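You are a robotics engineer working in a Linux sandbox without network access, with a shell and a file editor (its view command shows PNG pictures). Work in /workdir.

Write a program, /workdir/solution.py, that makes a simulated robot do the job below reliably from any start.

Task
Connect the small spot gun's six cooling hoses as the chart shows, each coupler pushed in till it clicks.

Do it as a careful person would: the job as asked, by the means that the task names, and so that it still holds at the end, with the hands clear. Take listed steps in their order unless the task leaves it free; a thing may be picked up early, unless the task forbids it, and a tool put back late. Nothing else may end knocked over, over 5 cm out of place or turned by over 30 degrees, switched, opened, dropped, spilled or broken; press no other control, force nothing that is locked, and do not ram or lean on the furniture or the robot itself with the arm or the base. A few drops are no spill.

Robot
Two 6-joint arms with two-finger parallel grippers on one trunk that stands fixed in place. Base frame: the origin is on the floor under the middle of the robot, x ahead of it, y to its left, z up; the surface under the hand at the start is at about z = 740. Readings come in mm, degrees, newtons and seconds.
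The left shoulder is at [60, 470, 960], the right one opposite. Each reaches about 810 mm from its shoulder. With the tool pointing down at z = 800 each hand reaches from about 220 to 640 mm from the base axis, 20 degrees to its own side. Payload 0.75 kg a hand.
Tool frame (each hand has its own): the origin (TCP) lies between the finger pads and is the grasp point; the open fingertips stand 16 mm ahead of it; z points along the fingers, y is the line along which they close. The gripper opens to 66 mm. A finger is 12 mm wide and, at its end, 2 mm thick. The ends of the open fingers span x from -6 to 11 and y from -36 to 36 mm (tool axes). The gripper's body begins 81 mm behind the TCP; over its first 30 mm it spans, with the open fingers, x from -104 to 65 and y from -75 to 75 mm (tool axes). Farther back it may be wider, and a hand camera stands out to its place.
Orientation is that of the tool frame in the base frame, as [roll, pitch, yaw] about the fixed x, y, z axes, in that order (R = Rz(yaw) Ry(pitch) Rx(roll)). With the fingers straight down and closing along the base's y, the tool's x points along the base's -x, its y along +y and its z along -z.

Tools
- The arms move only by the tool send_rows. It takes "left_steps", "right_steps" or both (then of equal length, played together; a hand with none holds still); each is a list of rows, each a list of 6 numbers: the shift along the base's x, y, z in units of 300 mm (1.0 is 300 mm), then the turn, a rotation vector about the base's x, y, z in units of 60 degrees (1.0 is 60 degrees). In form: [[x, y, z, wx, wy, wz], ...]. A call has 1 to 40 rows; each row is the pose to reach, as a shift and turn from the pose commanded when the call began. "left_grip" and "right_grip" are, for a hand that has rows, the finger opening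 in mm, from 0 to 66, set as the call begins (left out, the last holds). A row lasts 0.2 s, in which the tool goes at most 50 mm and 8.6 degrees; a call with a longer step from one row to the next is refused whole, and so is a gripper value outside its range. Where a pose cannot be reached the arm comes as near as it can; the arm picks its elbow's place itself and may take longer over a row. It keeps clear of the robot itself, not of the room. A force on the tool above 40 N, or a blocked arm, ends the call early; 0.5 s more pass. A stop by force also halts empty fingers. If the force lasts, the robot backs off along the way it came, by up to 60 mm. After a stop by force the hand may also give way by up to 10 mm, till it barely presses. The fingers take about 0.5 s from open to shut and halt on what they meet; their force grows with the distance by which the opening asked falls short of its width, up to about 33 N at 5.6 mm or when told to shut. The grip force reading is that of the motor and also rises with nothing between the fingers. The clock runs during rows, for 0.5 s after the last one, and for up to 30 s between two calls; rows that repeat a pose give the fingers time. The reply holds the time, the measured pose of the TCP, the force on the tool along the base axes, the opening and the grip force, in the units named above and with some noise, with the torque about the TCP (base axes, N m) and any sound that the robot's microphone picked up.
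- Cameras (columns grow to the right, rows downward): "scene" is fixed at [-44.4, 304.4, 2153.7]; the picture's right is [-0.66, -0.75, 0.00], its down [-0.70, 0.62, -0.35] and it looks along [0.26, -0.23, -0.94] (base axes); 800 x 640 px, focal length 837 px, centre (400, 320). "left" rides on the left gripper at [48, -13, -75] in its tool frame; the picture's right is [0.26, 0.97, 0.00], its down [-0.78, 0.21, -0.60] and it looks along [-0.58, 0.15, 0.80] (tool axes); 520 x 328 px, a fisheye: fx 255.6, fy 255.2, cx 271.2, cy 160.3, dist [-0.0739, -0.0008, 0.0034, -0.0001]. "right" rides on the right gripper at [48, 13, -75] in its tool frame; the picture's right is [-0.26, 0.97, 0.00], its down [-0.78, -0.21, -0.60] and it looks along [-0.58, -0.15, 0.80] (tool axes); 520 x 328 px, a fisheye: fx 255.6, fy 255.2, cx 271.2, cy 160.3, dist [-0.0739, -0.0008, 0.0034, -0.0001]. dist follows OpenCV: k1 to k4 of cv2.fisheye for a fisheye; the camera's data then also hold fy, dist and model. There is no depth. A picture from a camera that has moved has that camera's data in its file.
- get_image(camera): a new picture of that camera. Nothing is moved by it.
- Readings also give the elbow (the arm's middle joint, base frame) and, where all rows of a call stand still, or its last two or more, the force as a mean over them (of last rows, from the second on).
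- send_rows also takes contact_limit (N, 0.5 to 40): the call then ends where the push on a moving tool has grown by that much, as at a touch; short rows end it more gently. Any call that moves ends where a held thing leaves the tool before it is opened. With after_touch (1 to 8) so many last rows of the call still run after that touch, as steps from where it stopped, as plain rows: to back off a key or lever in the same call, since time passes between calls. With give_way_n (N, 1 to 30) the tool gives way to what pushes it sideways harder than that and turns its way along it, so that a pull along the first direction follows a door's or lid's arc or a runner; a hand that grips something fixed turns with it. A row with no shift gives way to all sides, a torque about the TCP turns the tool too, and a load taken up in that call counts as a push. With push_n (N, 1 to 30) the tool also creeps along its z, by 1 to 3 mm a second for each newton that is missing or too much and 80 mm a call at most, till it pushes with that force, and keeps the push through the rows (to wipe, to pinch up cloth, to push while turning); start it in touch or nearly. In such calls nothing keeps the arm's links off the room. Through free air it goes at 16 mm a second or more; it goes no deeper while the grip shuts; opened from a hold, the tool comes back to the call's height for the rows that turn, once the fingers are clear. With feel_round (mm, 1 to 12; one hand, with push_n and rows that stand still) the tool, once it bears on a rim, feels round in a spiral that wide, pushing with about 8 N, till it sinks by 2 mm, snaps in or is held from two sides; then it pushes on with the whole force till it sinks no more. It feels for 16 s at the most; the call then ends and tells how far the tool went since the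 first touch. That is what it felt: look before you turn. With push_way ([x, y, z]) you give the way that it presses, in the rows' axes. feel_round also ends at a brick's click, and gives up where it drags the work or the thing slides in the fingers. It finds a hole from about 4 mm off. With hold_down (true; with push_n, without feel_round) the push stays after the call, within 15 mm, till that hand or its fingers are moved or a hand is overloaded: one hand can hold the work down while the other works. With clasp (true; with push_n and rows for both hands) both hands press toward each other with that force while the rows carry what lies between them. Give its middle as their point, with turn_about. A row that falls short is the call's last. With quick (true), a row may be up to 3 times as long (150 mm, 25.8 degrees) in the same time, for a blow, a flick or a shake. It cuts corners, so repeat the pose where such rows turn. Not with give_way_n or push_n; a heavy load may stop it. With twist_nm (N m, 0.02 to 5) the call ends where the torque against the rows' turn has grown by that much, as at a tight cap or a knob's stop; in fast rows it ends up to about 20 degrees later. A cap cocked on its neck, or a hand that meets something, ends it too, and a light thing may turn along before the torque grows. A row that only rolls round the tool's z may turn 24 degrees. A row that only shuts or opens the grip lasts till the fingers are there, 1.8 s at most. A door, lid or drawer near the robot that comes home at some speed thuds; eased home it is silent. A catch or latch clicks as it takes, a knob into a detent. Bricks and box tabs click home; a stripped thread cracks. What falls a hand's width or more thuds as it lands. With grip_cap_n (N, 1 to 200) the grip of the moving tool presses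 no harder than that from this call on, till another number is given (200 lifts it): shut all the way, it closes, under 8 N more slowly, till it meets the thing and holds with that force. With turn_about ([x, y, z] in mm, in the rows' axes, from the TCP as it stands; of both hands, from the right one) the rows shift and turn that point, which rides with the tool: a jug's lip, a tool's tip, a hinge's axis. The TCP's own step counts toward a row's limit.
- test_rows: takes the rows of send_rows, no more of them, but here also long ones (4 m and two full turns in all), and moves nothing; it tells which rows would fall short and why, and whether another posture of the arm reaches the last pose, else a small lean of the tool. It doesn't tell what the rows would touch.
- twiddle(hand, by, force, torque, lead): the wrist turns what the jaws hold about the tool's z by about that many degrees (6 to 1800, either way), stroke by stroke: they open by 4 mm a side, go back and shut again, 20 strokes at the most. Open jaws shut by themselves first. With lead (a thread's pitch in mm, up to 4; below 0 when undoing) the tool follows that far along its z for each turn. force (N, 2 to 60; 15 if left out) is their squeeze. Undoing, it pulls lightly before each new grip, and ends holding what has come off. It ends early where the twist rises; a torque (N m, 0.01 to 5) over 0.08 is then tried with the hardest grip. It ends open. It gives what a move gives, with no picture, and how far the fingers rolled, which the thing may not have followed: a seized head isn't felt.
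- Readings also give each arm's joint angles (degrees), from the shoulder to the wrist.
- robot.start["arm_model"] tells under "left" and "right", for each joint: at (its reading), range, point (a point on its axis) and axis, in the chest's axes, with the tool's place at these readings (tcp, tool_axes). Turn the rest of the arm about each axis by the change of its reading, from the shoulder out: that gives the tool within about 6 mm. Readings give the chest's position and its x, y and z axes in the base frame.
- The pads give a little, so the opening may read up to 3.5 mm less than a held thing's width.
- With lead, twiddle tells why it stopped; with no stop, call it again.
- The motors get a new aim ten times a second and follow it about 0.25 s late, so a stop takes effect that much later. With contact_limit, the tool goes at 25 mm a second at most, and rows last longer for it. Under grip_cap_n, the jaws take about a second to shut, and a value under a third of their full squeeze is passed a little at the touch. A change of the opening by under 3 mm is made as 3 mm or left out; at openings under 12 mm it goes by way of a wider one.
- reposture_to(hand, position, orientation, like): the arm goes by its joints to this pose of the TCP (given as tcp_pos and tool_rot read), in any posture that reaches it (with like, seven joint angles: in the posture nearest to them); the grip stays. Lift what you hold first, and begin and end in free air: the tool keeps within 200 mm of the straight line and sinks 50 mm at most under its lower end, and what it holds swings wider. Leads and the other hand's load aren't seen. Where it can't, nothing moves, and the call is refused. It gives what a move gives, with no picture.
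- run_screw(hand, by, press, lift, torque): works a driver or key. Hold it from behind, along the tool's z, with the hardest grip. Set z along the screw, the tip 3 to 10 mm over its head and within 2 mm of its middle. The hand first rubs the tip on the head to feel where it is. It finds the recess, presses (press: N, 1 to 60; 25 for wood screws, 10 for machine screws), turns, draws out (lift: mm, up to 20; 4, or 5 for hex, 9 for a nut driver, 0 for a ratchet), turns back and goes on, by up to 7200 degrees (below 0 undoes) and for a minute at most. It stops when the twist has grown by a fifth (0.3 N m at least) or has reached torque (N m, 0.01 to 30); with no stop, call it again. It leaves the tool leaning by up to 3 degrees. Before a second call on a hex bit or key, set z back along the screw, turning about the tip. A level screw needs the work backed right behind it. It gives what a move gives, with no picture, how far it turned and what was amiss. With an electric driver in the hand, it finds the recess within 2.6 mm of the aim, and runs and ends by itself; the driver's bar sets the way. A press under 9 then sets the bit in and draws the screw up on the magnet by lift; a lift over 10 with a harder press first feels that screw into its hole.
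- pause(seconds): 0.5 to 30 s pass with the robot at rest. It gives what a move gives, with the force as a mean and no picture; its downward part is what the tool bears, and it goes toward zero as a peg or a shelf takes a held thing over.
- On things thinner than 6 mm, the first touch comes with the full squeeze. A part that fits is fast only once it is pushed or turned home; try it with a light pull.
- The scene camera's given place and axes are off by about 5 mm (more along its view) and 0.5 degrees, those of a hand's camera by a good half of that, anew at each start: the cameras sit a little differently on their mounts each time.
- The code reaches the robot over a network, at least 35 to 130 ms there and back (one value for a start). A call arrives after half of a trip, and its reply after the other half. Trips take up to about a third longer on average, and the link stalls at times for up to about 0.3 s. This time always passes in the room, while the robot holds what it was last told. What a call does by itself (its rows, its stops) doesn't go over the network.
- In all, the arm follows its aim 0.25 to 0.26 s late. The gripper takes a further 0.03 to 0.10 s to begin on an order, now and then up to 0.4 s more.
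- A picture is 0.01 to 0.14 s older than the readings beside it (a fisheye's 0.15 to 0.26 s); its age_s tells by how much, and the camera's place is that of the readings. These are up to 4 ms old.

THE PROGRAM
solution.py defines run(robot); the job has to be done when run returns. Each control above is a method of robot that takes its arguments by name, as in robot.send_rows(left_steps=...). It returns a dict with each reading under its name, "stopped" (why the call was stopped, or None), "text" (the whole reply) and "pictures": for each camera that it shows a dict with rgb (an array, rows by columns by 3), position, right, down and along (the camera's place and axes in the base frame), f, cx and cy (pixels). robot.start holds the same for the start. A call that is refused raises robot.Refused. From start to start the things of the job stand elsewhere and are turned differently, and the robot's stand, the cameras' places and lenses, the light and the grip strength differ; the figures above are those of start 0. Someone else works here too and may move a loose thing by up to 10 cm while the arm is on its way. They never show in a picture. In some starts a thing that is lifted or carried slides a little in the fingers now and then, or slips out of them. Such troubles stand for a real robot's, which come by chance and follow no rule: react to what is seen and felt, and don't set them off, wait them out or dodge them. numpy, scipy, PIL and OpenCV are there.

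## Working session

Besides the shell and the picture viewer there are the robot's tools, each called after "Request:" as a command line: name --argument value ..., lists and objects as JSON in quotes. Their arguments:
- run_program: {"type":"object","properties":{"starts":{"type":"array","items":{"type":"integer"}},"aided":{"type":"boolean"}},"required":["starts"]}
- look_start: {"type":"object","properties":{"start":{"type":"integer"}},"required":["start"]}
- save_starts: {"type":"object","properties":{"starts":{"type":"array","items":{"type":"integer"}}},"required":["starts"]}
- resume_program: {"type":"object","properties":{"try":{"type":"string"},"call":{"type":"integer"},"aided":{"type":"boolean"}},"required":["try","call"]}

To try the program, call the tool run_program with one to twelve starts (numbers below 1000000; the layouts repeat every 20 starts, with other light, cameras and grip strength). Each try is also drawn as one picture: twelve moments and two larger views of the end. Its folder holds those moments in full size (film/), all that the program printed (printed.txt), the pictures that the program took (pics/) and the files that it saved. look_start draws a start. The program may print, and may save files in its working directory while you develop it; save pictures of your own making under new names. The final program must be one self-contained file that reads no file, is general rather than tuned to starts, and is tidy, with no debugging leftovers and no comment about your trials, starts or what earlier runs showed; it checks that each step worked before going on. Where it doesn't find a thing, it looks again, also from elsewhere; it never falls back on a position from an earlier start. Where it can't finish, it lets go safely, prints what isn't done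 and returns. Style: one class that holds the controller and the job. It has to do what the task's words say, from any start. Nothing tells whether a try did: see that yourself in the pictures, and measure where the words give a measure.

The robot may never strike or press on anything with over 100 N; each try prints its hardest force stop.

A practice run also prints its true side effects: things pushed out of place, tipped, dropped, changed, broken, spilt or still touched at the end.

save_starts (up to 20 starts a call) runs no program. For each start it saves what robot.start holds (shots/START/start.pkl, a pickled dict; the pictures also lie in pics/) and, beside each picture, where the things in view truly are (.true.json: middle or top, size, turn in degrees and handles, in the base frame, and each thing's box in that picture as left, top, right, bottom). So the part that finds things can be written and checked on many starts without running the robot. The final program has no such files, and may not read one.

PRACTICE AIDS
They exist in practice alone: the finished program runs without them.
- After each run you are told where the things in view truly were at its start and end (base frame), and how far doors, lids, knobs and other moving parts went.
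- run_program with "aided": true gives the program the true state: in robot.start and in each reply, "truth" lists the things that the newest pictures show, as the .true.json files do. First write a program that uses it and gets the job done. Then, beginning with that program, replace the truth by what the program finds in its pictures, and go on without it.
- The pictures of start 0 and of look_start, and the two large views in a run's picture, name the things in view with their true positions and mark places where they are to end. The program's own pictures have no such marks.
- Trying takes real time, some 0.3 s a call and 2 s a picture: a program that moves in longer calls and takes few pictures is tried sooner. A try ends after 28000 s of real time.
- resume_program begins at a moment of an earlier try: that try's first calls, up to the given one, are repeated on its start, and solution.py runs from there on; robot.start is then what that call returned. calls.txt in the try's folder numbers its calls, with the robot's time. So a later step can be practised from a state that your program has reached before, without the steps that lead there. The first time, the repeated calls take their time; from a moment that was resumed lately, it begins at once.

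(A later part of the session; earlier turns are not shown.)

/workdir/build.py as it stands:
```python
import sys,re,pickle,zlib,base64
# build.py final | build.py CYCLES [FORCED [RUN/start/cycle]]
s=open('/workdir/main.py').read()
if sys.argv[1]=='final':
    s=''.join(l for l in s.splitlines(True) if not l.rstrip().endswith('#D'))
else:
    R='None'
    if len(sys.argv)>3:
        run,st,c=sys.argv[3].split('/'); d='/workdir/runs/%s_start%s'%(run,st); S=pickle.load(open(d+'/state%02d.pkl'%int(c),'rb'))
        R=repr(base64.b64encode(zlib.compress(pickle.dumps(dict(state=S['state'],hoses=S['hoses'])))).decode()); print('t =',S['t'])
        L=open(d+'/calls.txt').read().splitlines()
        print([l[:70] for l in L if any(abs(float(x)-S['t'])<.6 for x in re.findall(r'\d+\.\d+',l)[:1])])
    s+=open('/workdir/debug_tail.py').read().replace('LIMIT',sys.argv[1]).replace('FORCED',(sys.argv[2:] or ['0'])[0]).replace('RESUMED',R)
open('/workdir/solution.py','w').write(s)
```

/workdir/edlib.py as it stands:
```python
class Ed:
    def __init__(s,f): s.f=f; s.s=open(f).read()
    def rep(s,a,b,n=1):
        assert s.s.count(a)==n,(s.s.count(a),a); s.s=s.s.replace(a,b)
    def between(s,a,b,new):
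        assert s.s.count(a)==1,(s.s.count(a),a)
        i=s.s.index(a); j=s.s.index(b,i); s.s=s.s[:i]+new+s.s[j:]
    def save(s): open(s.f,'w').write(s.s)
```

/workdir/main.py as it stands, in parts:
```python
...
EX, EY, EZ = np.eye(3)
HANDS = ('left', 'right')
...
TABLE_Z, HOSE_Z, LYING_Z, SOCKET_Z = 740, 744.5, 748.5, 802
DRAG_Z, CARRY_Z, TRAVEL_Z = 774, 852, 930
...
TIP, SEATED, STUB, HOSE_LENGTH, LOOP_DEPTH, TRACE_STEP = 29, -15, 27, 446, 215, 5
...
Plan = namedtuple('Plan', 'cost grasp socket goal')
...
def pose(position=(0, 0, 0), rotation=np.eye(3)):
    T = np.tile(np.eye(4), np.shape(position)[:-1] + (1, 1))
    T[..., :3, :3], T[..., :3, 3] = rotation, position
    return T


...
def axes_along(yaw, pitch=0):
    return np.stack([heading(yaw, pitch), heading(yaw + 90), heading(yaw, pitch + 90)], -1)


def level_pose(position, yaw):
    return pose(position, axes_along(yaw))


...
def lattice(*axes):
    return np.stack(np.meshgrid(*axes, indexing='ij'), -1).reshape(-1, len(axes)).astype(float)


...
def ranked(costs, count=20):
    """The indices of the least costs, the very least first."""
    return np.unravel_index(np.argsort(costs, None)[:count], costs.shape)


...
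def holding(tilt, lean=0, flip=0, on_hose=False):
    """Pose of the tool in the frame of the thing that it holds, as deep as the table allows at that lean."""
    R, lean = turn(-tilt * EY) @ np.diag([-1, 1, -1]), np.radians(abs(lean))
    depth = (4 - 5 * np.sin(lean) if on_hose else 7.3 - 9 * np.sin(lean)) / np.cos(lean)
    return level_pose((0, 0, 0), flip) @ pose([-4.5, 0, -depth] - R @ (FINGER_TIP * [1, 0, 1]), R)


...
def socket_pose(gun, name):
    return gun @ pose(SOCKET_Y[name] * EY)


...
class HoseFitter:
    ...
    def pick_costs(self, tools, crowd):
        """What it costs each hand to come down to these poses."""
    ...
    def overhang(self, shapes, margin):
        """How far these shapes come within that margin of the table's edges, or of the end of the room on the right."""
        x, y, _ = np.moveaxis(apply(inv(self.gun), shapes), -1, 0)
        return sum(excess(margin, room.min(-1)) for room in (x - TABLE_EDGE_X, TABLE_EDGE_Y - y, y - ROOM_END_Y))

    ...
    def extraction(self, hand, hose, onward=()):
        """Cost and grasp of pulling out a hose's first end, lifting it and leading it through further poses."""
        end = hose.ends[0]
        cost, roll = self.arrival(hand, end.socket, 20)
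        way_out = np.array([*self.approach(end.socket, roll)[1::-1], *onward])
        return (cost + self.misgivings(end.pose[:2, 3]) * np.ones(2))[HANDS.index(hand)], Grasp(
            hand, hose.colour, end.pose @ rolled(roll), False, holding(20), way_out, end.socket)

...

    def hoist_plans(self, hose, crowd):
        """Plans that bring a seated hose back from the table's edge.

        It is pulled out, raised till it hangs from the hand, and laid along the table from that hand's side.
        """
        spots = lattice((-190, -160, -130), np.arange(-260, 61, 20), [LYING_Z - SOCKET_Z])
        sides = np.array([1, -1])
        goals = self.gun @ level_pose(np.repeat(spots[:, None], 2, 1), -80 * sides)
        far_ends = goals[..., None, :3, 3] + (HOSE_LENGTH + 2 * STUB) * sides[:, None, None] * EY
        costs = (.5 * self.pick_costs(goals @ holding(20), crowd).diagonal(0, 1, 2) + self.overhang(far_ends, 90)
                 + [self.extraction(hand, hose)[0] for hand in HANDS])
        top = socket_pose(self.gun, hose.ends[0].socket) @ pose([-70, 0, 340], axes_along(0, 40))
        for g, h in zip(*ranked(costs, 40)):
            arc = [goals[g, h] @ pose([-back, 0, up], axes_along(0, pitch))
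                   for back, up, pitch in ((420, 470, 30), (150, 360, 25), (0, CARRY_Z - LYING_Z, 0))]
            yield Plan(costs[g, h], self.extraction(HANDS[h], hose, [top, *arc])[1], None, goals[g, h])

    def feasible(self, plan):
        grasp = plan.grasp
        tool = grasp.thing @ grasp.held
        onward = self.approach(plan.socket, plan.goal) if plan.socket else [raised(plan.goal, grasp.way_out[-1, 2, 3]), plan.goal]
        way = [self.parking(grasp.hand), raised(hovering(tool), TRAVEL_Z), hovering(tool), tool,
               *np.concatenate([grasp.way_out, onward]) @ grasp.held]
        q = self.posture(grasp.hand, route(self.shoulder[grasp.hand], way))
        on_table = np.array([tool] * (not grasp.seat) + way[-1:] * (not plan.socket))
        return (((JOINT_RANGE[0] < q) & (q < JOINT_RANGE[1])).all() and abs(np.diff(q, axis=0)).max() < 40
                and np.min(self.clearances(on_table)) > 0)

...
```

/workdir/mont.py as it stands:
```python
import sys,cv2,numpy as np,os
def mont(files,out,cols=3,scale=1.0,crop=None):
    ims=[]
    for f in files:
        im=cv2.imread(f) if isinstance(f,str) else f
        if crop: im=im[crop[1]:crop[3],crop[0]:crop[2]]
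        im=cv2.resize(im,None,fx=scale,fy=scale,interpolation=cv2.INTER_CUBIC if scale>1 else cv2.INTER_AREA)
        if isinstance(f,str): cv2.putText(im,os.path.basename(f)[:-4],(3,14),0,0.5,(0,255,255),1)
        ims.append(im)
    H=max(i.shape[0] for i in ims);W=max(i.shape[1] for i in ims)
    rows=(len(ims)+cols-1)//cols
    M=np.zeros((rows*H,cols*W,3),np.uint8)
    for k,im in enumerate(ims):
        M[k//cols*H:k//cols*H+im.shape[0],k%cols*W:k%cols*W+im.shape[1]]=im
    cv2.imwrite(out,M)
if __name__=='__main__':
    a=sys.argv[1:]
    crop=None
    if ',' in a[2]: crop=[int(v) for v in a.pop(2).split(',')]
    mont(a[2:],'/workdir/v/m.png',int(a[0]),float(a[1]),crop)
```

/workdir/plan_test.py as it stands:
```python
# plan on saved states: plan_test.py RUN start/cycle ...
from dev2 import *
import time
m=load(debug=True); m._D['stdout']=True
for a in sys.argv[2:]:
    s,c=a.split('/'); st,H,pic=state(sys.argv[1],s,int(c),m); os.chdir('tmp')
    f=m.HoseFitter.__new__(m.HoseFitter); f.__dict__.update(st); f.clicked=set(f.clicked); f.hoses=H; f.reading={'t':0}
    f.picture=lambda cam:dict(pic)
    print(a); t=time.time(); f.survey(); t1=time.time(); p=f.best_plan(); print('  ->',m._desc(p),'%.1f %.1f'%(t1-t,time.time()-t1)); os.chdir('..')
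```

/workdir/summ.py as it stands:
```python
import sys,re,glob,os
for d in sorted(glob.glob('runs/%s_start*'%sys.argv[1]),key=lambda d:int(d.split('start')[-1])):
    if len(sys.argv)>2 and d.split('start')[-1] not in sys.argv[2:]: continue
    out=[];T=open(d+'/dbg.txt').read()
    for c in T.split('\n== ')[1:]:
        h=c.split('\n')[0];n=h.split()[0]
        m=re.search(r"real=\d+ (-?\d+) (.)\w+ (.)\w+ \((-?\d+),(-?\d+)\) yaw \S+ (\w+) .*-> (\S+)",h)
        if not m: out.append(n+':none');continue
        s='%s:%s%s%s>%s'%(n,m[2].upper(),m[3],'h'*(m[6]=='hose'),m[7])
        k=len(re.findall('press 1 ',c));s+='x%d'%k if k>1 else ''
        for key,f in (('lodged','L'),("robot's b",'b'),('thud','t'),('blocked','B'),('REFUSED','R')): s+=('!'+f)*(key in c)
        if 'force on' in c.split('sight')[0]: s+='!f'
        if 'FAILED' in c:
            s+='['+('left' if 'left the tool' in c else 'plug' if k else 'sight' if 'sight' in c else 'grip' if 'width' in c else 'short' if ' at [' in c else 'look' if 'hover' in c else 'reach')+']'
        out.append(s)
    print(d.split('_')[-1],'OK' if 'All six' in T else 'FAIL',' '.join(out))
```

View /workdir/v/m.png

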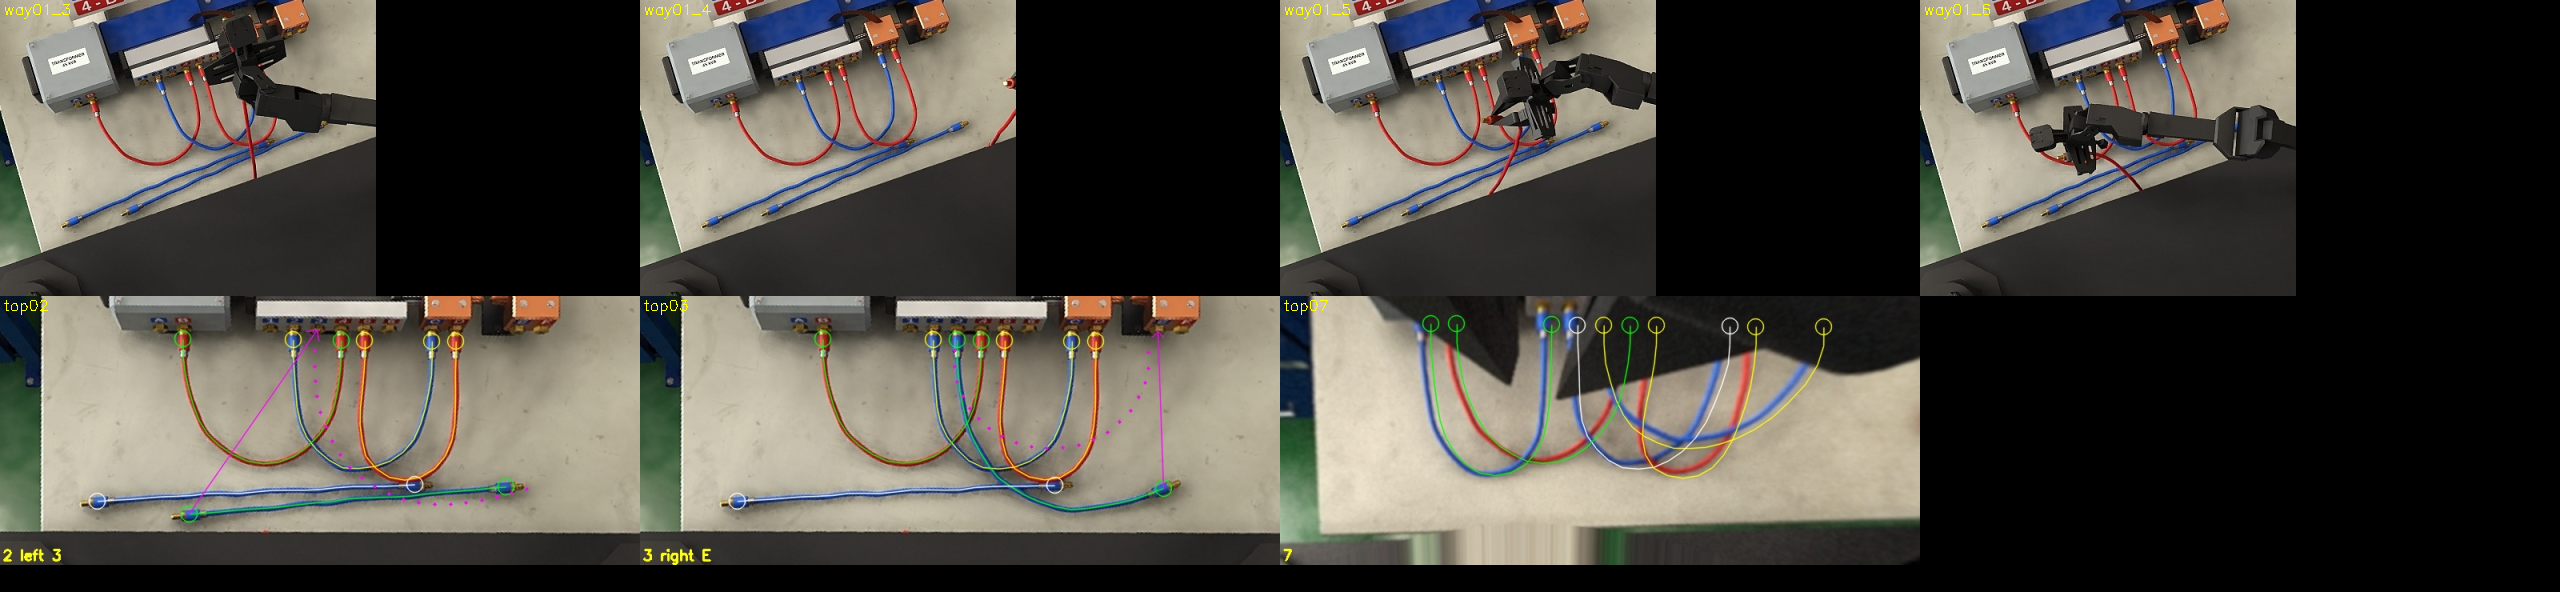

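```bash
cd /workdir && python3 - <<'E'
from edlib import Ed
e=Ed('main.py')
e.between('    def hoist_plans(self, hose, crowd):','    def feasible(self, plan):','''    def hoist_plans(self, hose, crowd):
        """Plans that bring a seated hose back from the table's edge.

        It is pulled out, raised till it hangs from the hand, and laid along the table from that hand's side.
        """
        spots, sides = lattice((-140, -120), np.arange(-260, 61, 20), [LYING_Z - SOCKET_Z]), np.array([1, -1])
        goals = self.gun @ level_pose(np.repeat(spots[:, None], 2, 1), -93 * sides)
        far_ends = (goals @ pose(-(HOSE_LENGTH + 2 * STUB) * EX))[..., None, :3, 3]
        costs = (.5 * self.pick_costs(goals @ holding(20), crowd).diagonal(0, 1, 2) + self.overhang(far_ends, 90)
                 + [self.extraction(hand, hose)[0] for hand in HANDS])
        top = socket_pose(self.gun, hose.ends[0].socket) @ pose([-70, 0, 390], axes_along(0, 45))
        for g, h in zip(*ranked(costs, 40)):
            arc = [goals[g, h] @ pose([-back, 0, up], axes_along(0, pitch))
                   for back, up, pitch in ((420, 490, 30), (150, 370, 25), (0, CARRY_Z - LYING_Z, 0))]
            yield Plan(costs[g, h], self.extraction(HANDS[h], hose, [top, *arc])[1], None, goals[g, h])

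''')
e.save()
E
python3 plan_test.py 025 44/16; python3 plan_test.py 024 25/18; python3 build.py 5 0 025/44/16
```

```text
44/16
  blue [-85, -73, -68, -67] [['C', '2', 11], [((218, 228), 0.83), ((261, -266), 0.78), 7], [((238, 372), 0.85), ((265, -124), 0.59), 6]]
  red [-103, -31, -19, 31] [['5', 'D', 8], ['4', 'B', 8], ['6', ((-11, -28), 0.0), 15]]
    option -100 hoist [-11. -28.] 31 right red (472,-75) yaw -0 end tilt 20 lean 0 -> 6~ (349,106) yaw 93
  -> -69 right red (472,-75) yaw -0 end tilt 20 lean 0 -> 6~ (349,106) yaw 93 2.4 0.0
25/18
  blue [-124, -1, 32, 33] [['3', 'E', 12], ['2', 'C', 13], ['1', 'A', 19]]
  red [-64, 5, 37, 94] [['F', '6', 18], ['5', 'D', 22], ['B', ((52, 217), 0.0), 21]]
    option -100 hoist [ 52. 217.] 46 left red (533,272) yaw 0 end tilt 20 lean 0 -> B~ (408,-58) yaw -93
  -> -54 left red (533,272) yaw 0 end tilt 20 lean 0 -> B~ (408,-58) yaw -93 2.5 0.0
t = 634.1
['361 634.1 s send_rows', '362 634.2 s get_image']
```

Request:
resume_program --try "025_start44" --call 361

```text
start 44: the program ran to its end; ended at 822 s after 87 calls; force stops 2, the hardest at 40 N; side effects: none; picture: runs/029_start44/film.png
truly, at the start (base frame, mm): blue cooling hose middle [238.0, -33.0, 745.0]; blue hose coupler middle [213.0, 216.0, 748.0], turned 6.0 degrees; blue hose coupler middle [263.0, -282.0, 748.0], turned 6.0 degrees; blue cooling hose middle [255.0, 111.0, 745.0]; blue hose coupler middle [232.0, 360.0, 748.0], turned 5.0 degrees; blue hose coupler middle [277.0, -139.0, 748.0], turned 5.0 degrees; blue cooling hose middle [351.0, -161.0, 745.0]; blue hose coupler middle [302.0, 84.0, 748.0], turned 8.0 degrees; blue hose coupler middle [404.0, -405.0, 748.0], turned 7.0 degrees; red cooling hose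 middle [372.0, -71.0, 747.0]; red hose coupler middle [431.0, 171.0, 748.0], turned -11.0 degrees; red hose coupler middle [301.0, -310.0, 749.0], turned 168.0 degrees; red cooling hose middle [352.0, 31.0, 748.0]; red hose coupler middle [314.0, 278.0, 748.0], turned 7.0 degrees; red hose coupler middle [400.0, -214.0, 749.0], turned -75.0 degrees; red cooling hose middle [464.0, 138.0, 745.0]
truly, at the end (base frame, mm): blue cooling hose middle [238.0, -34.0, 745.0]; blue hose coupler middle [213.0, 215.0, 749.0], turned -174.0 degrees; blue hose coupler middle [259.0, -283.0, 749.0], turned 3.0 degrees; blue cooling hose middle [251.0, 110.0, 745.0]; blue hose coupler middle [233.0, 359.0, 749.0], turned -175.0 degrees; blue hose coupler middle [261.0, -140.0, 749.0], turned -178.0 degrees; blue cooling hose middle [352.0, -52.0, 771.0]; blue hose coupler middle [472.0, 54.0, 802.0], turned 69.0 degrees; blue hose coupler middle [472.0, -155.0, 802.0], turned -106.0 degrees; red cooling hose middle [345.0, -120.0, 780.0]; red hose coupler middle [472.0, -54.0, 802.0], turned -91.0 degrees; red hose coupler middle [471.0, -191.0, 802.0], turned -87.0 degrees; red cooling hose middle [298.0, -107.0, 755.0]; red hose coupler middle [352.0, 120.0, 749.0], turned 146.0 degrees; red hose coupler middle [378.0, -327.0, 748.0], turned 38.0 degrees; red cooling hose middle [355.0, 100.0, 771.0]
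cycle limit
```

```bash
cd /workdir && python3 summ.py 029; grep -v '^   at\|^   tip\|^   press' runs/029_start44/dbg.txt | cut -c1-200 | head -70; python3 mont.py 4 0.6 runs/029_start44/way01_*.jpg runs/029_start44/top0{2,3,4,5,6}.jpg
```

```text
start44 FAIL 1:Rr>6~!L!f 2:Rr>6!R[look] 3:Rr>6[look] 4:Rr>6[sight] 5:Rr>~ 6:Lb>3
  blue [-87, -74, -70, -67] [['C', '2', 11], [((218, 228), 0.83), ((260, -266), 0.79), 7], [((238, 372), 0.85), ((264, -123), 0.6), 6]]
  red [-103, -31, -20, 31] [['5', 'D', 8], ['4', 'B', 8], ['6', ((-11, -28), 0.0), 16]]
    option -100 hoist [-11. -28.] 31 right red (472,-75) yaw -0 end tilt 20 lean 0 -> 6~ (349,106) yaw 93
== 1 t=634 real=7 -69 right red (472,-75) yaw -0 end tilt 20 lean 0 -> 6~ (349,106) yaw 93
  seat [ 2.8 -4.8 -0.9] [-0.  -0.4 -0.9] 73
  lodged [0.9 1.5 0.1] 0.68
  width 15.7 28.3
   pull 13 [11.1  2.5  1. ] [21.3, 10.6, -12.6] 15.7 
   !! 650.3 right ['stopped in row 2 (right hand): the force on the tool passed its limit at 40 N (the re']
   pull 19 [11.1  2.2  0.6] [-2.2, -3.9, -2.9] 15.7 STOP
   !! 651.4 right ['heard: pop', 'stopped in row 2 (right hand): the force on the tool passed its limit at 40 N (the re']
   pull 26 [-1.2  5.2 -1.1] [-19.1, -14.0, 2.3] 15.7 STOP
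   way [444.6 -76.8 812.3] [11.3, 15.7, -6.2] 15.7 True
   way [428.  -75.2 832.6] [11.6, 14.7, -6.4] 15.7 True
   way [421.3 -74.6 864.7] [-1.2, -1.4, -9.3] 15.7 True
   way [ 414.1  -67.7 1195.7] [0.9, -0.3, -9.0] 15.7 True
   way [ 382.3 -322.1 1255.2] [-14.4, 2.4, -13.4] 15.7 True
   way [ 365.2  -51.  1131.4] [-9.0, -9.8, -6.1] 15.7 True
   way [353.3 100.3 863.2] [-16.3, -27.8, -2.3] 15.7 True
  blue [-89, -75, -71, -70] [['C', '2', 12], [((262, -266), 0.78), ((218, 228), 0.84), 6], [((238, 372), 0.85), ((264, -123), 0.64), 4]]
  red [-110, -94, -94, -32] [['5', 'D', 9], ['4', 'B', 10], [((356, 98), 0.9), ((394, -382), 0.88), 11]]
    option 149 plug_ [ 394. -382.] 46 right red (394,-382) yaw -84 end tilt 20 lean 0 -> F 0
    option 149 plug_ [356.  98.] 2 right red (356,98) yaw 96 end tilt 20 lean -10 -> 6 0
== 2 t=691 real=98 151 right red (356,98) yaw 96 end tilt 20 lean -10 -> 6 0
  hover: reg [-12.7  -6.4  -9.6] 0.6 fit [-10.9   1.1  -1.7] [-1.2 20.6 -2.5] clear 0.78
   !! 702.9 right ['joint 2 at its end (1 is at the shoulder); short by 4.0 mm and 2.0 degrees)']
  near: fit [-11.8   0.8  -2.5] [-1.9 20.6 -6.2] 0.18
  FAILED
   !! 706.9 right [' can: row 4 (row 4: the arm is stretched; short by 35.0 mm and 1.0 degrees)']
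REFUSED row 1 steps farther than a row can; nothing moved
   !! 712.5 right ['m can: row 4 (row 4: the arm is stretched; short by 6.0 mm and 0.0 degrees)']
  blue [-90, -75, -73, -71] [['C', '2', 13], [((262, -266), 0.78), ((218, 228), 0.84), 6], [((238, 372), 0.85), ((264, -123), 0.69), 4]]
  red [-111, -93, -92, -31] [['5', 'D', 9], ['4', 'B', 11], [((356, 120), 0.93), ((387, -362), 0.89), 12]]
    option 158 plug_ [ 387. -362.] 58 right red (387,-362) yaw -84 end tilt 12 lean 10 -> F 0
    option 158 plug_ [356. 120.] 7 right red (356,120) yaw 86 end tilt 28 lean -10 -> 6 0
== 3 t=723 real=138 165 right red (356,120) yaw 86 end tilt 28 lean -10 -> 6 0
  hover: reg [-10.7  -6.4  -9.6] 0.6 fit [-9.5 -8.4 -6.7] [ 0.2 19.2  4.2] clear 0.33
  FAILED
  blue [-88, -73, -71, -69] [['C', '2', 14], [((262, -266), 0.78), ((218, 228), 0.84), 6], [((238, 372), 0.85), ((264, -123), 0.69), 5]]
  red [-117, -99, -96, -32] [['5', 'D', 9], ['4', 'B', 9], [((354, 120), 0.94), ((386, -362), 0.88), 12]]
    option 159 plug_ [ 386. -362.] 63 right red (386,-362) yaw -84 end tilt 12 lean -10 -> F 0
    option 159 plug_ [354. 120.] 29 right red (354,120) yaw 86 end tilt 28 lean 0 -> 6 0
== 4 t=742 real=161 187 right red (354,120) yaw 86 end tilt 28 lean 0 -> 6 0
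  hover: reg [-12.7 -12.4  -9.6] 0.63 fit [-11.5  -1.6  -4.1] [-0.3 12.  -1.7] clear 0.81
  near: fit [-13.2  -0.9  -2.5] [-0.6 14.6 -4.7] 0.83
   !! 755.8 right ['joint 2 at its end (1 is at the shoulder); short by 6.0 mm and 0.0 degrees)']
   !! 756.5 right ['joint 2 at its end (1 is at the shoulder); short by 9.0 mm and 1.0 degrees)']
  width 15.4 28.3
  sight: slip [ 4.3 -0.1  7.4] [-0.  -0.   0.7] 0.61 socket [-12.3   7.8   3.5] [ 1.   0.  -0.2] 77 tip [-16.1  -6.3  15.7]
  FAILED
  blue [-90, -73, -73, -71] [['C', '2', 13], [((238, 372), 0.85), ((264, -123), 0.75), 5], [((218, 228), 0.84), ((262, -266), 0.77), 6]]
  red [-114, -95, -93, -43] [['5', 'D', 9], ['4', 'B', 11], [((361, 118), 0.95), ((374, -365), 0.9), 10]]
    option 168 plug_ [ 374. -365.] 69 right red (374,-365) yaw -79 end tilt 20 lean -10 -> F 0
    option 168 plug_ [361. 118.] 65 left red (361,118) yaw 86 end tilt 28 lean -10 -> 6 -16
    option 213 shift [ 374. -365.] 8 right red (374,-365) yaw -79 end tilt 20 lean -12 flip -> ~ (381,-311) yaw -62
    option 213 shift [361. 118.] 33 right red (354,-51) yaw 87 hose tilt 20 lean 12 -> ~ (290,-105) yaw 130
== 5 t=785 real=239 221 right red (374,-365) yaw -79 end tilt 20 lean -12 flip -> ~ (381,-311) yaw -62
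  hover: reg [ -7.  -22.6  -6.1] 0.84 fit [ -7.9 -24.7 -15.4] [-0.  -4.5 -2.1] clear 0.77
  near: fit [ -6.1 -21.3 -11.7] [-0.  -5.8 -2.1] 0.78
  width 15.7 28.1
  blue [-76, -73, -59, -56] [['C', '2', 10], [((218, 228), 0.84), ((262, -265), 0.77), 7], [((238, 372), 0.85), ((258, -124), 0.61), 16]]
  red [-121, -98, -70, -68] [['5', 'D', 8], ['4', 'B', 9], [((354, 134), 0.96), ((379, -309), 0.9), 5]]
    option 179 plug_ [ 379. -309.] 69 right red (379,-309) yaw -53 end tilt 28 lean 10 -> F 0
    option 179 plug_ [354. 134.] 72 left red (354,134) yaw 58 end tilt 28 lean -10 -> 6 -16
    option 194 plug_ [ 262. -265.] 19 right blue (262,-265) yaw -87 end tilt 20 lean -20 -> E 0
    option 194 plug_ [218. 228.] 18 left blue (218,228) yaw 94 end tilt 28 lean 20 -> 3 0
== 6 t=822 real=288 212 left blue (218,228) yaw 94 end tilt 28 lean 20 -> 3 0
```

View /workdir/v/m.png

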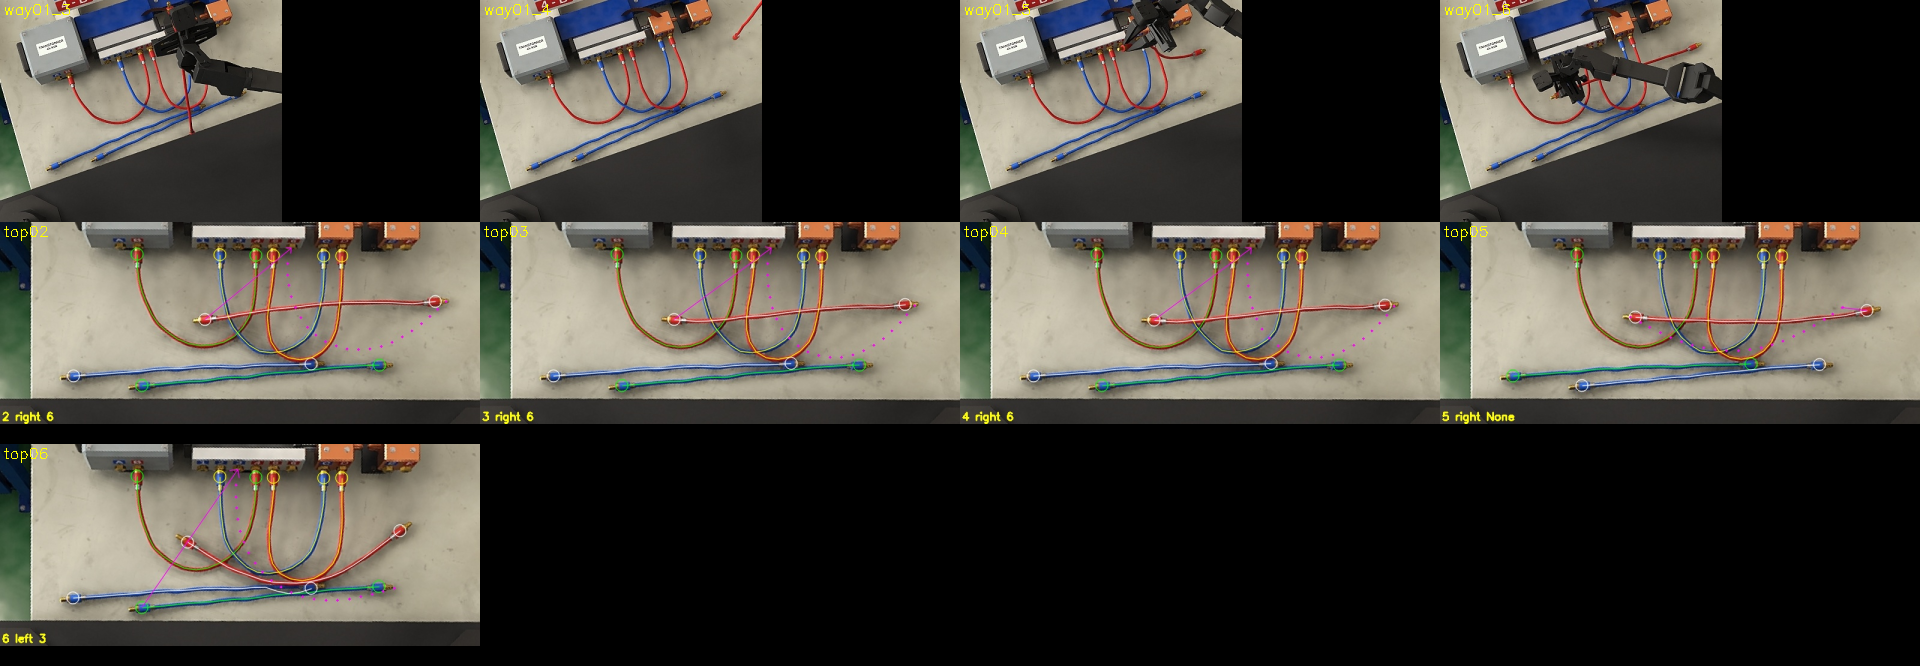

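```bash
cd /workdir && python3 - <<'E'
from edlib import Ed
e=Ed('main.py')
e.rep('lattice((-140, -120), np.arange(-260, 61, 20)','lattice((-185, -170), np.arange(-260, 61, 20)')
e.rep('-93 * sides','-99 * sides')
e.save()
E
python3 plan_test.py 025 44/16; python3 plan_test.py 024 25/18; python3 build.py 8 0 024/25/18
```

```text
44/16
  blue [-85, -73, -68, -67] [['C', '2', 11], [((218, 228), 0.83), ((261, -266), 0.78), 7], [((238, 372), 0.85), ((265, -124), 0.59), 6]]
  red [-103, -31, -19, 31] [['5', 'D', 8], ['4', 'B', 8], ['6', ((-11, -28), 0.0), 15]]
    option -100 hoist [-11. -28.] 14 right red (472,-75) yaw -0 end tilt 20 lean 0 -> 6~ (304,126) yaw 98
  -> -86 right red (472,-75) yaw -0 end tilt 20 lean 0 -> 6~ (304,126) yaw 98 2.5 0.0
25/18
  blue [-124, -1, 32, 33] [['3', 'E', 12], ['2', 'C', 13], ['1', 'A', 19]]
  red [-64, 5, 37, 94] [['F', '6', 18], ['5', 'D', 22], ['B', ((52, 217), 0.0), 21]]
    option -100 hoist [ 52. 217.] 16 left red (533,272) yaw 0 end tilt 20 lean 0 -> B~ (363,-78) yaw -99
  -> -84 left red (533,272) yaw 0 end tilt 20 lean 0 -> B~ (363,-78) yaw -99 2.6 0.0
t = 858.0
['492 858.0 s send_rows', '493 858.1 s get_image']
```

Request:
resume_program --try "024_start25" --call 492

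```text
start 25: the program ran to its end; ended at 1061 s after 113 calls; force stops 18, the hardest at 40 N; side effects: none; picture: runs/030_start25/film.png
truly, at the start (base frame, mm): blue cooling hose middle [310.0, -26.0, 749.0]; blue hose coupler middle [389.0, 205.0, 749.0], turned 154.0 degrees; blue hose coupler middle [296.0, -273.0, 748.0], turned 0.0 degrees; blue cooling hose middle [296.0, 171.0, 745.0]; blue hose coupler middle [272.0, 420.0, 748.0], turned 1.0 degrees; blue hose coupler middle [323.0, -77.0, 748.0], turned 3.0 degrees; blue cooling hose middle [351.0, -13.0, 745.0]; blue hose coupler middle [357.0, 237.0, 748.0], turned 6.0 degrees; blue hose coupler middle [347.0, -263.0, 748.0], turned 1.0 degrees; red cooling hose middle [406.0, 184.0, 745.0]; red hose coupler middle [420.0, 434.0, 748.0], turned -2.0 degrees; red hose coupler middle [392.0, -65.0, 748.0], turned -3.0 degrees; red cooling hose middle [471.0, -109.0, 745.0]; red hose coupler middle [486.0, 140.0, 748.0], turned 15.0 degrees; red hose coupler middle [427.0, -355.0, 748.0], turned -12.0 degrees; red cooling hose middle [436.0, -113.0, 747.0]
truly, at the end (base frame, mm): blue cooling hose middle [414.0, -82.0, 784.0]; blue hose coupler middle [522.0, 68.0, 802.0], turned 90.0 degrees; blue hose coupler middle [521.0, -235.0, 802.0], turned 89.0 degrees; blue cooling hose middle [398.0, 221.0, 772.0]; blue hose coupler middle [521.0, 306.0, 802.0], turned -89.0 degrees; blue hose coupler middle [522.0, 140.0, 802.0], turned -111.0 degrees; blue cooling hose middle [399.0, -2.0, 780.0]; blue hose coupler middle [522.0, 104.0, 802.0], turned 15.0 degrees; blue hose coupler middle [522.0, -105.0, 802.0], turned -92.0 degrees; red cooling hose middle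 [402.0, 150.0, 783.0]; red hose coupler middle [522.0, 32.0, 802.0], turned 90.0 degrees; red hose coupler middle [522.0, 270.0, 802.0], turned 90.0 degrees; red cooling hose middle [404.0, -145.0, 772.0]; red hose coupler middle [522.0, -40.0, 802.0], turned -86.0 degrees; red hose coupler middle [522.0, -271.0, 802.0], turned -150.0 degrees; red cooling hose middle [407.0, -106.0, 775.0]
All six hoses are connected.
```

```bash
cd /workdir; python3 summ.py 030; grep -v '^   at\|^   tip\|^   press\|^    option' runs/030_start25/dbg.txt | cut -c1-180 | head -80; python3 mont.py 4 0.48 runs/030_start25/top0*.jpg
```

```text
start25 OK 1:Lr>B~!L 2:Lr>4[sight] 3:Lr>4 4:Lr>B
  blue [-124, 2, 32, 33] [['3', 'E', 12], ['2', 'C', 13], ['1', 'A', 19]]
  red [-65, 4, 37, 93] [['F', '6', 17], ['5', 'D', 22], ['B', ((52, 217), 0.0), 21]]
== 1 t=858 real=958 -83 left red (533,272) yaw 0 end tilt 20 lean 0 -> B~ (363,-78) yaw -99
  seat [ 0.  -1.6 -0.3] [-0.2 -0.  -0.1] 87
  lodged [2.2 0.1 0.4] 0.64
  width 15.6 32.7
   pull 13 [9.8 0.9 1. ] [16.3, -2.2, -6.0] 15.6 
   !! 873.9 left ['heard: pop']
   pull 19 [-7.4 -2.7 -5.1] [6.4, -3.0, -0.1] 15.6 
   way [489.7 270.1 815.7] [11.9, -6.3, -3.3] 15.6 True
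   way [479.  271.6 829.4] [10.4, -5.0, -6.8] 15.6 True
   way [477.7 271.6 863.4] [-1.3, 0.9, -8.9] 15.6 True
   way [ 457.5  268.5 1199.6] [2.7, 1.2, -7.5] 15.6 True
   way [ 426.3  344.7 1248.6] [-16.2, -1.7, -13.7] 15.6 True
   way [ 379.9   77.3 1125.4] [-10.5, 10.1, -6.5] 15.6 True
   way [350.7 -72.4 859. ] [-12.6, 21.3, -1.4] 15.6 True
  blue [-114, -1, 42, 42] [['3', 'E', 13], ['2', 'C', 19], ['1', 'A', 21]]
  red [-84, -66, -64, -15] [['F', '6', 17], ['5', 'D', 22], [((336, -82), 0.89), ((374, 410), 0.79), 10]]
== 2 t=916 real=1105 186 left red (336,-82) yaw -92 end tilt 28 lean 0 -> 4 -8
  hover: reg [ -4.3 -26.2  -6.9] 0.75 fit [ -7.3 -15.5  -0.7] [-0.  -1.6 -0.7] clear 0.76
  near: fit [-7.9 -9.3  1.3] [-0.  -1.5 -0.6] 0.7
  width 15.3 32.8
  sight: slip [-5.6  0.5  1.8] [-0.   1.7 -1.2] 0.56 socket [-12.9   1.1  -1.3] [ 0.7 -0.1  0.1] 72 tip [-30.1   0.4  10.2]
  sight: slip [-6.4  0.   2.6] [ 0.   3.2 -0.2] 0.63 socket [-12.7   1.   -1. ] [0.1 0.  0. ] 72 tip [-16.7   0.7  -1.6]
  FAILED
  blue [-123, 1, 33, 34] [['2', 'C', 11], ['3', 'E', 12], ['1', 'A', 21]]
  red [-73, -54, -54, -5] [['F', '6', 17], ['5', 'D', 23], [((338, -76), 0.85), ((371, 416), 0.84), 19]]
== 3 t=963 real=1203 214 left red (338,-76) yaw -88 end tilt 28 lean 0 -> 4 -8
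  hover: reg [ -4.1 -21.7  -2.8] 0.86 fit [ -7.3 -10.    0.6] [-0.  -2.8  0.2] clear 0.91
  near: fit [-7.2 -7.6  1.9] [ 0.  -3.5  0.2] 0.82
  width 15.6 32.6
  sight: slip [-3.8  0.3  0. ] [-0.   1.1 -0.3] 0.64 socket [-13.1   0.7  -1.5] [-0.  -0.  -0.2] 77 tip [-27.2   2.7   4.3]
  sight: slip [-4.1  0.2  0.4] [-0.   0.5 -0.5] 0.66 socket [-12.9   1.1  -1.4] [0.  0.  0.1] 70 tip [-14.6  -0.    0.9]
   !! 1004.6 left ['stopped in row 2 (left hand): the force on the tool passed its limit at 40 N (the rea']
  blue [-123, 19, 34, 35] [['3', 'E', 15], ['1', 'A', 15], ['2', 'C', 15]]
  red [-86, -69, -17, 1] [['F', '6', 17], ['5', 'D', 22], ['4', ((364, 408), 0.84), 13]]
== 4 t=1014 real=1304 -100 left red (364,408) yaw 73 end tilt 20 lean 0 -> B 0
  hover: reg [-18.6  -4.7  -0.4] 0.91 fit [-19.9  -1.8  -8.5] [ 0.   0.2 -0.4] clear 0.83
  near: fit [-17.9  -0.2  -6.2] [0.  0.4 0.1] 0.74
  width 15.6 32.9
  sight: slip [0.4 0.4 0.9] [ 0.   0.  -0.1] 0.57 socket [-13.4  -0.1  -0.4] [-0.6  0.   0.2] 76 tip [-23.8   0.1  19.4]
  sight: slip [0.4 0.4 0.9] [ 0.   0.7 -0.6] 0.58 socket [-13.3   0.6  -0.4] [0. 0. 0.] 89 tip [-14.3  -1.5  -1.3]
   !! 1051.8 left ['stopped in row 2 (left hand): the force on the tool passed its limit at 40 N (the rea']
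  blue [-119, 15, 36, 38] [['2', 'C', 15], ['3', 'E', 15], ['1', 'A', 18]]
  red [-88, -20, 12, 50] [['F', '6', 18], ['5', 'D', 23], ['4', 'B', 15]]
All six hoses are connected.
```

View /workdir/v/m.png

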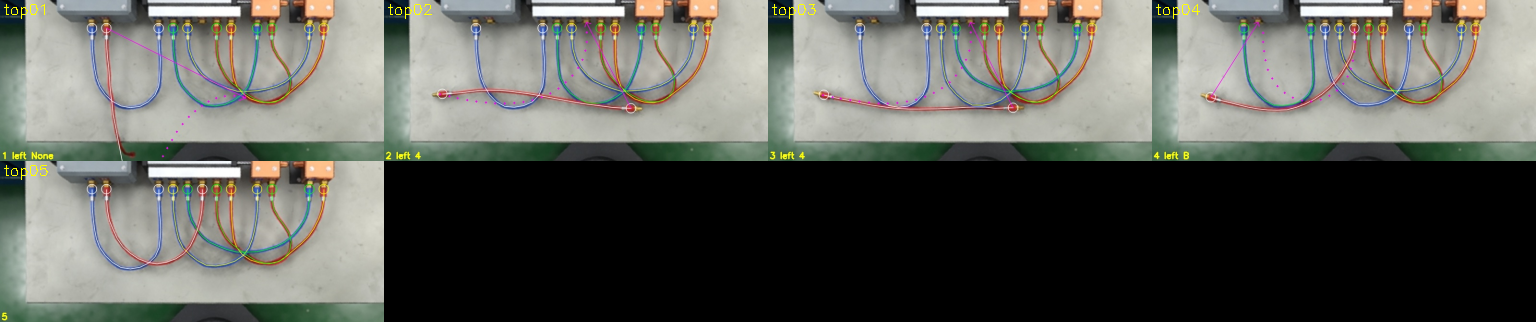

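```bash
cd /workdir && cp main.py main_031.py && python3 build.py 50 0 && python3 -c "import ast;ast.parse(open('solution.py').read())"
```

```text
(no output)
```

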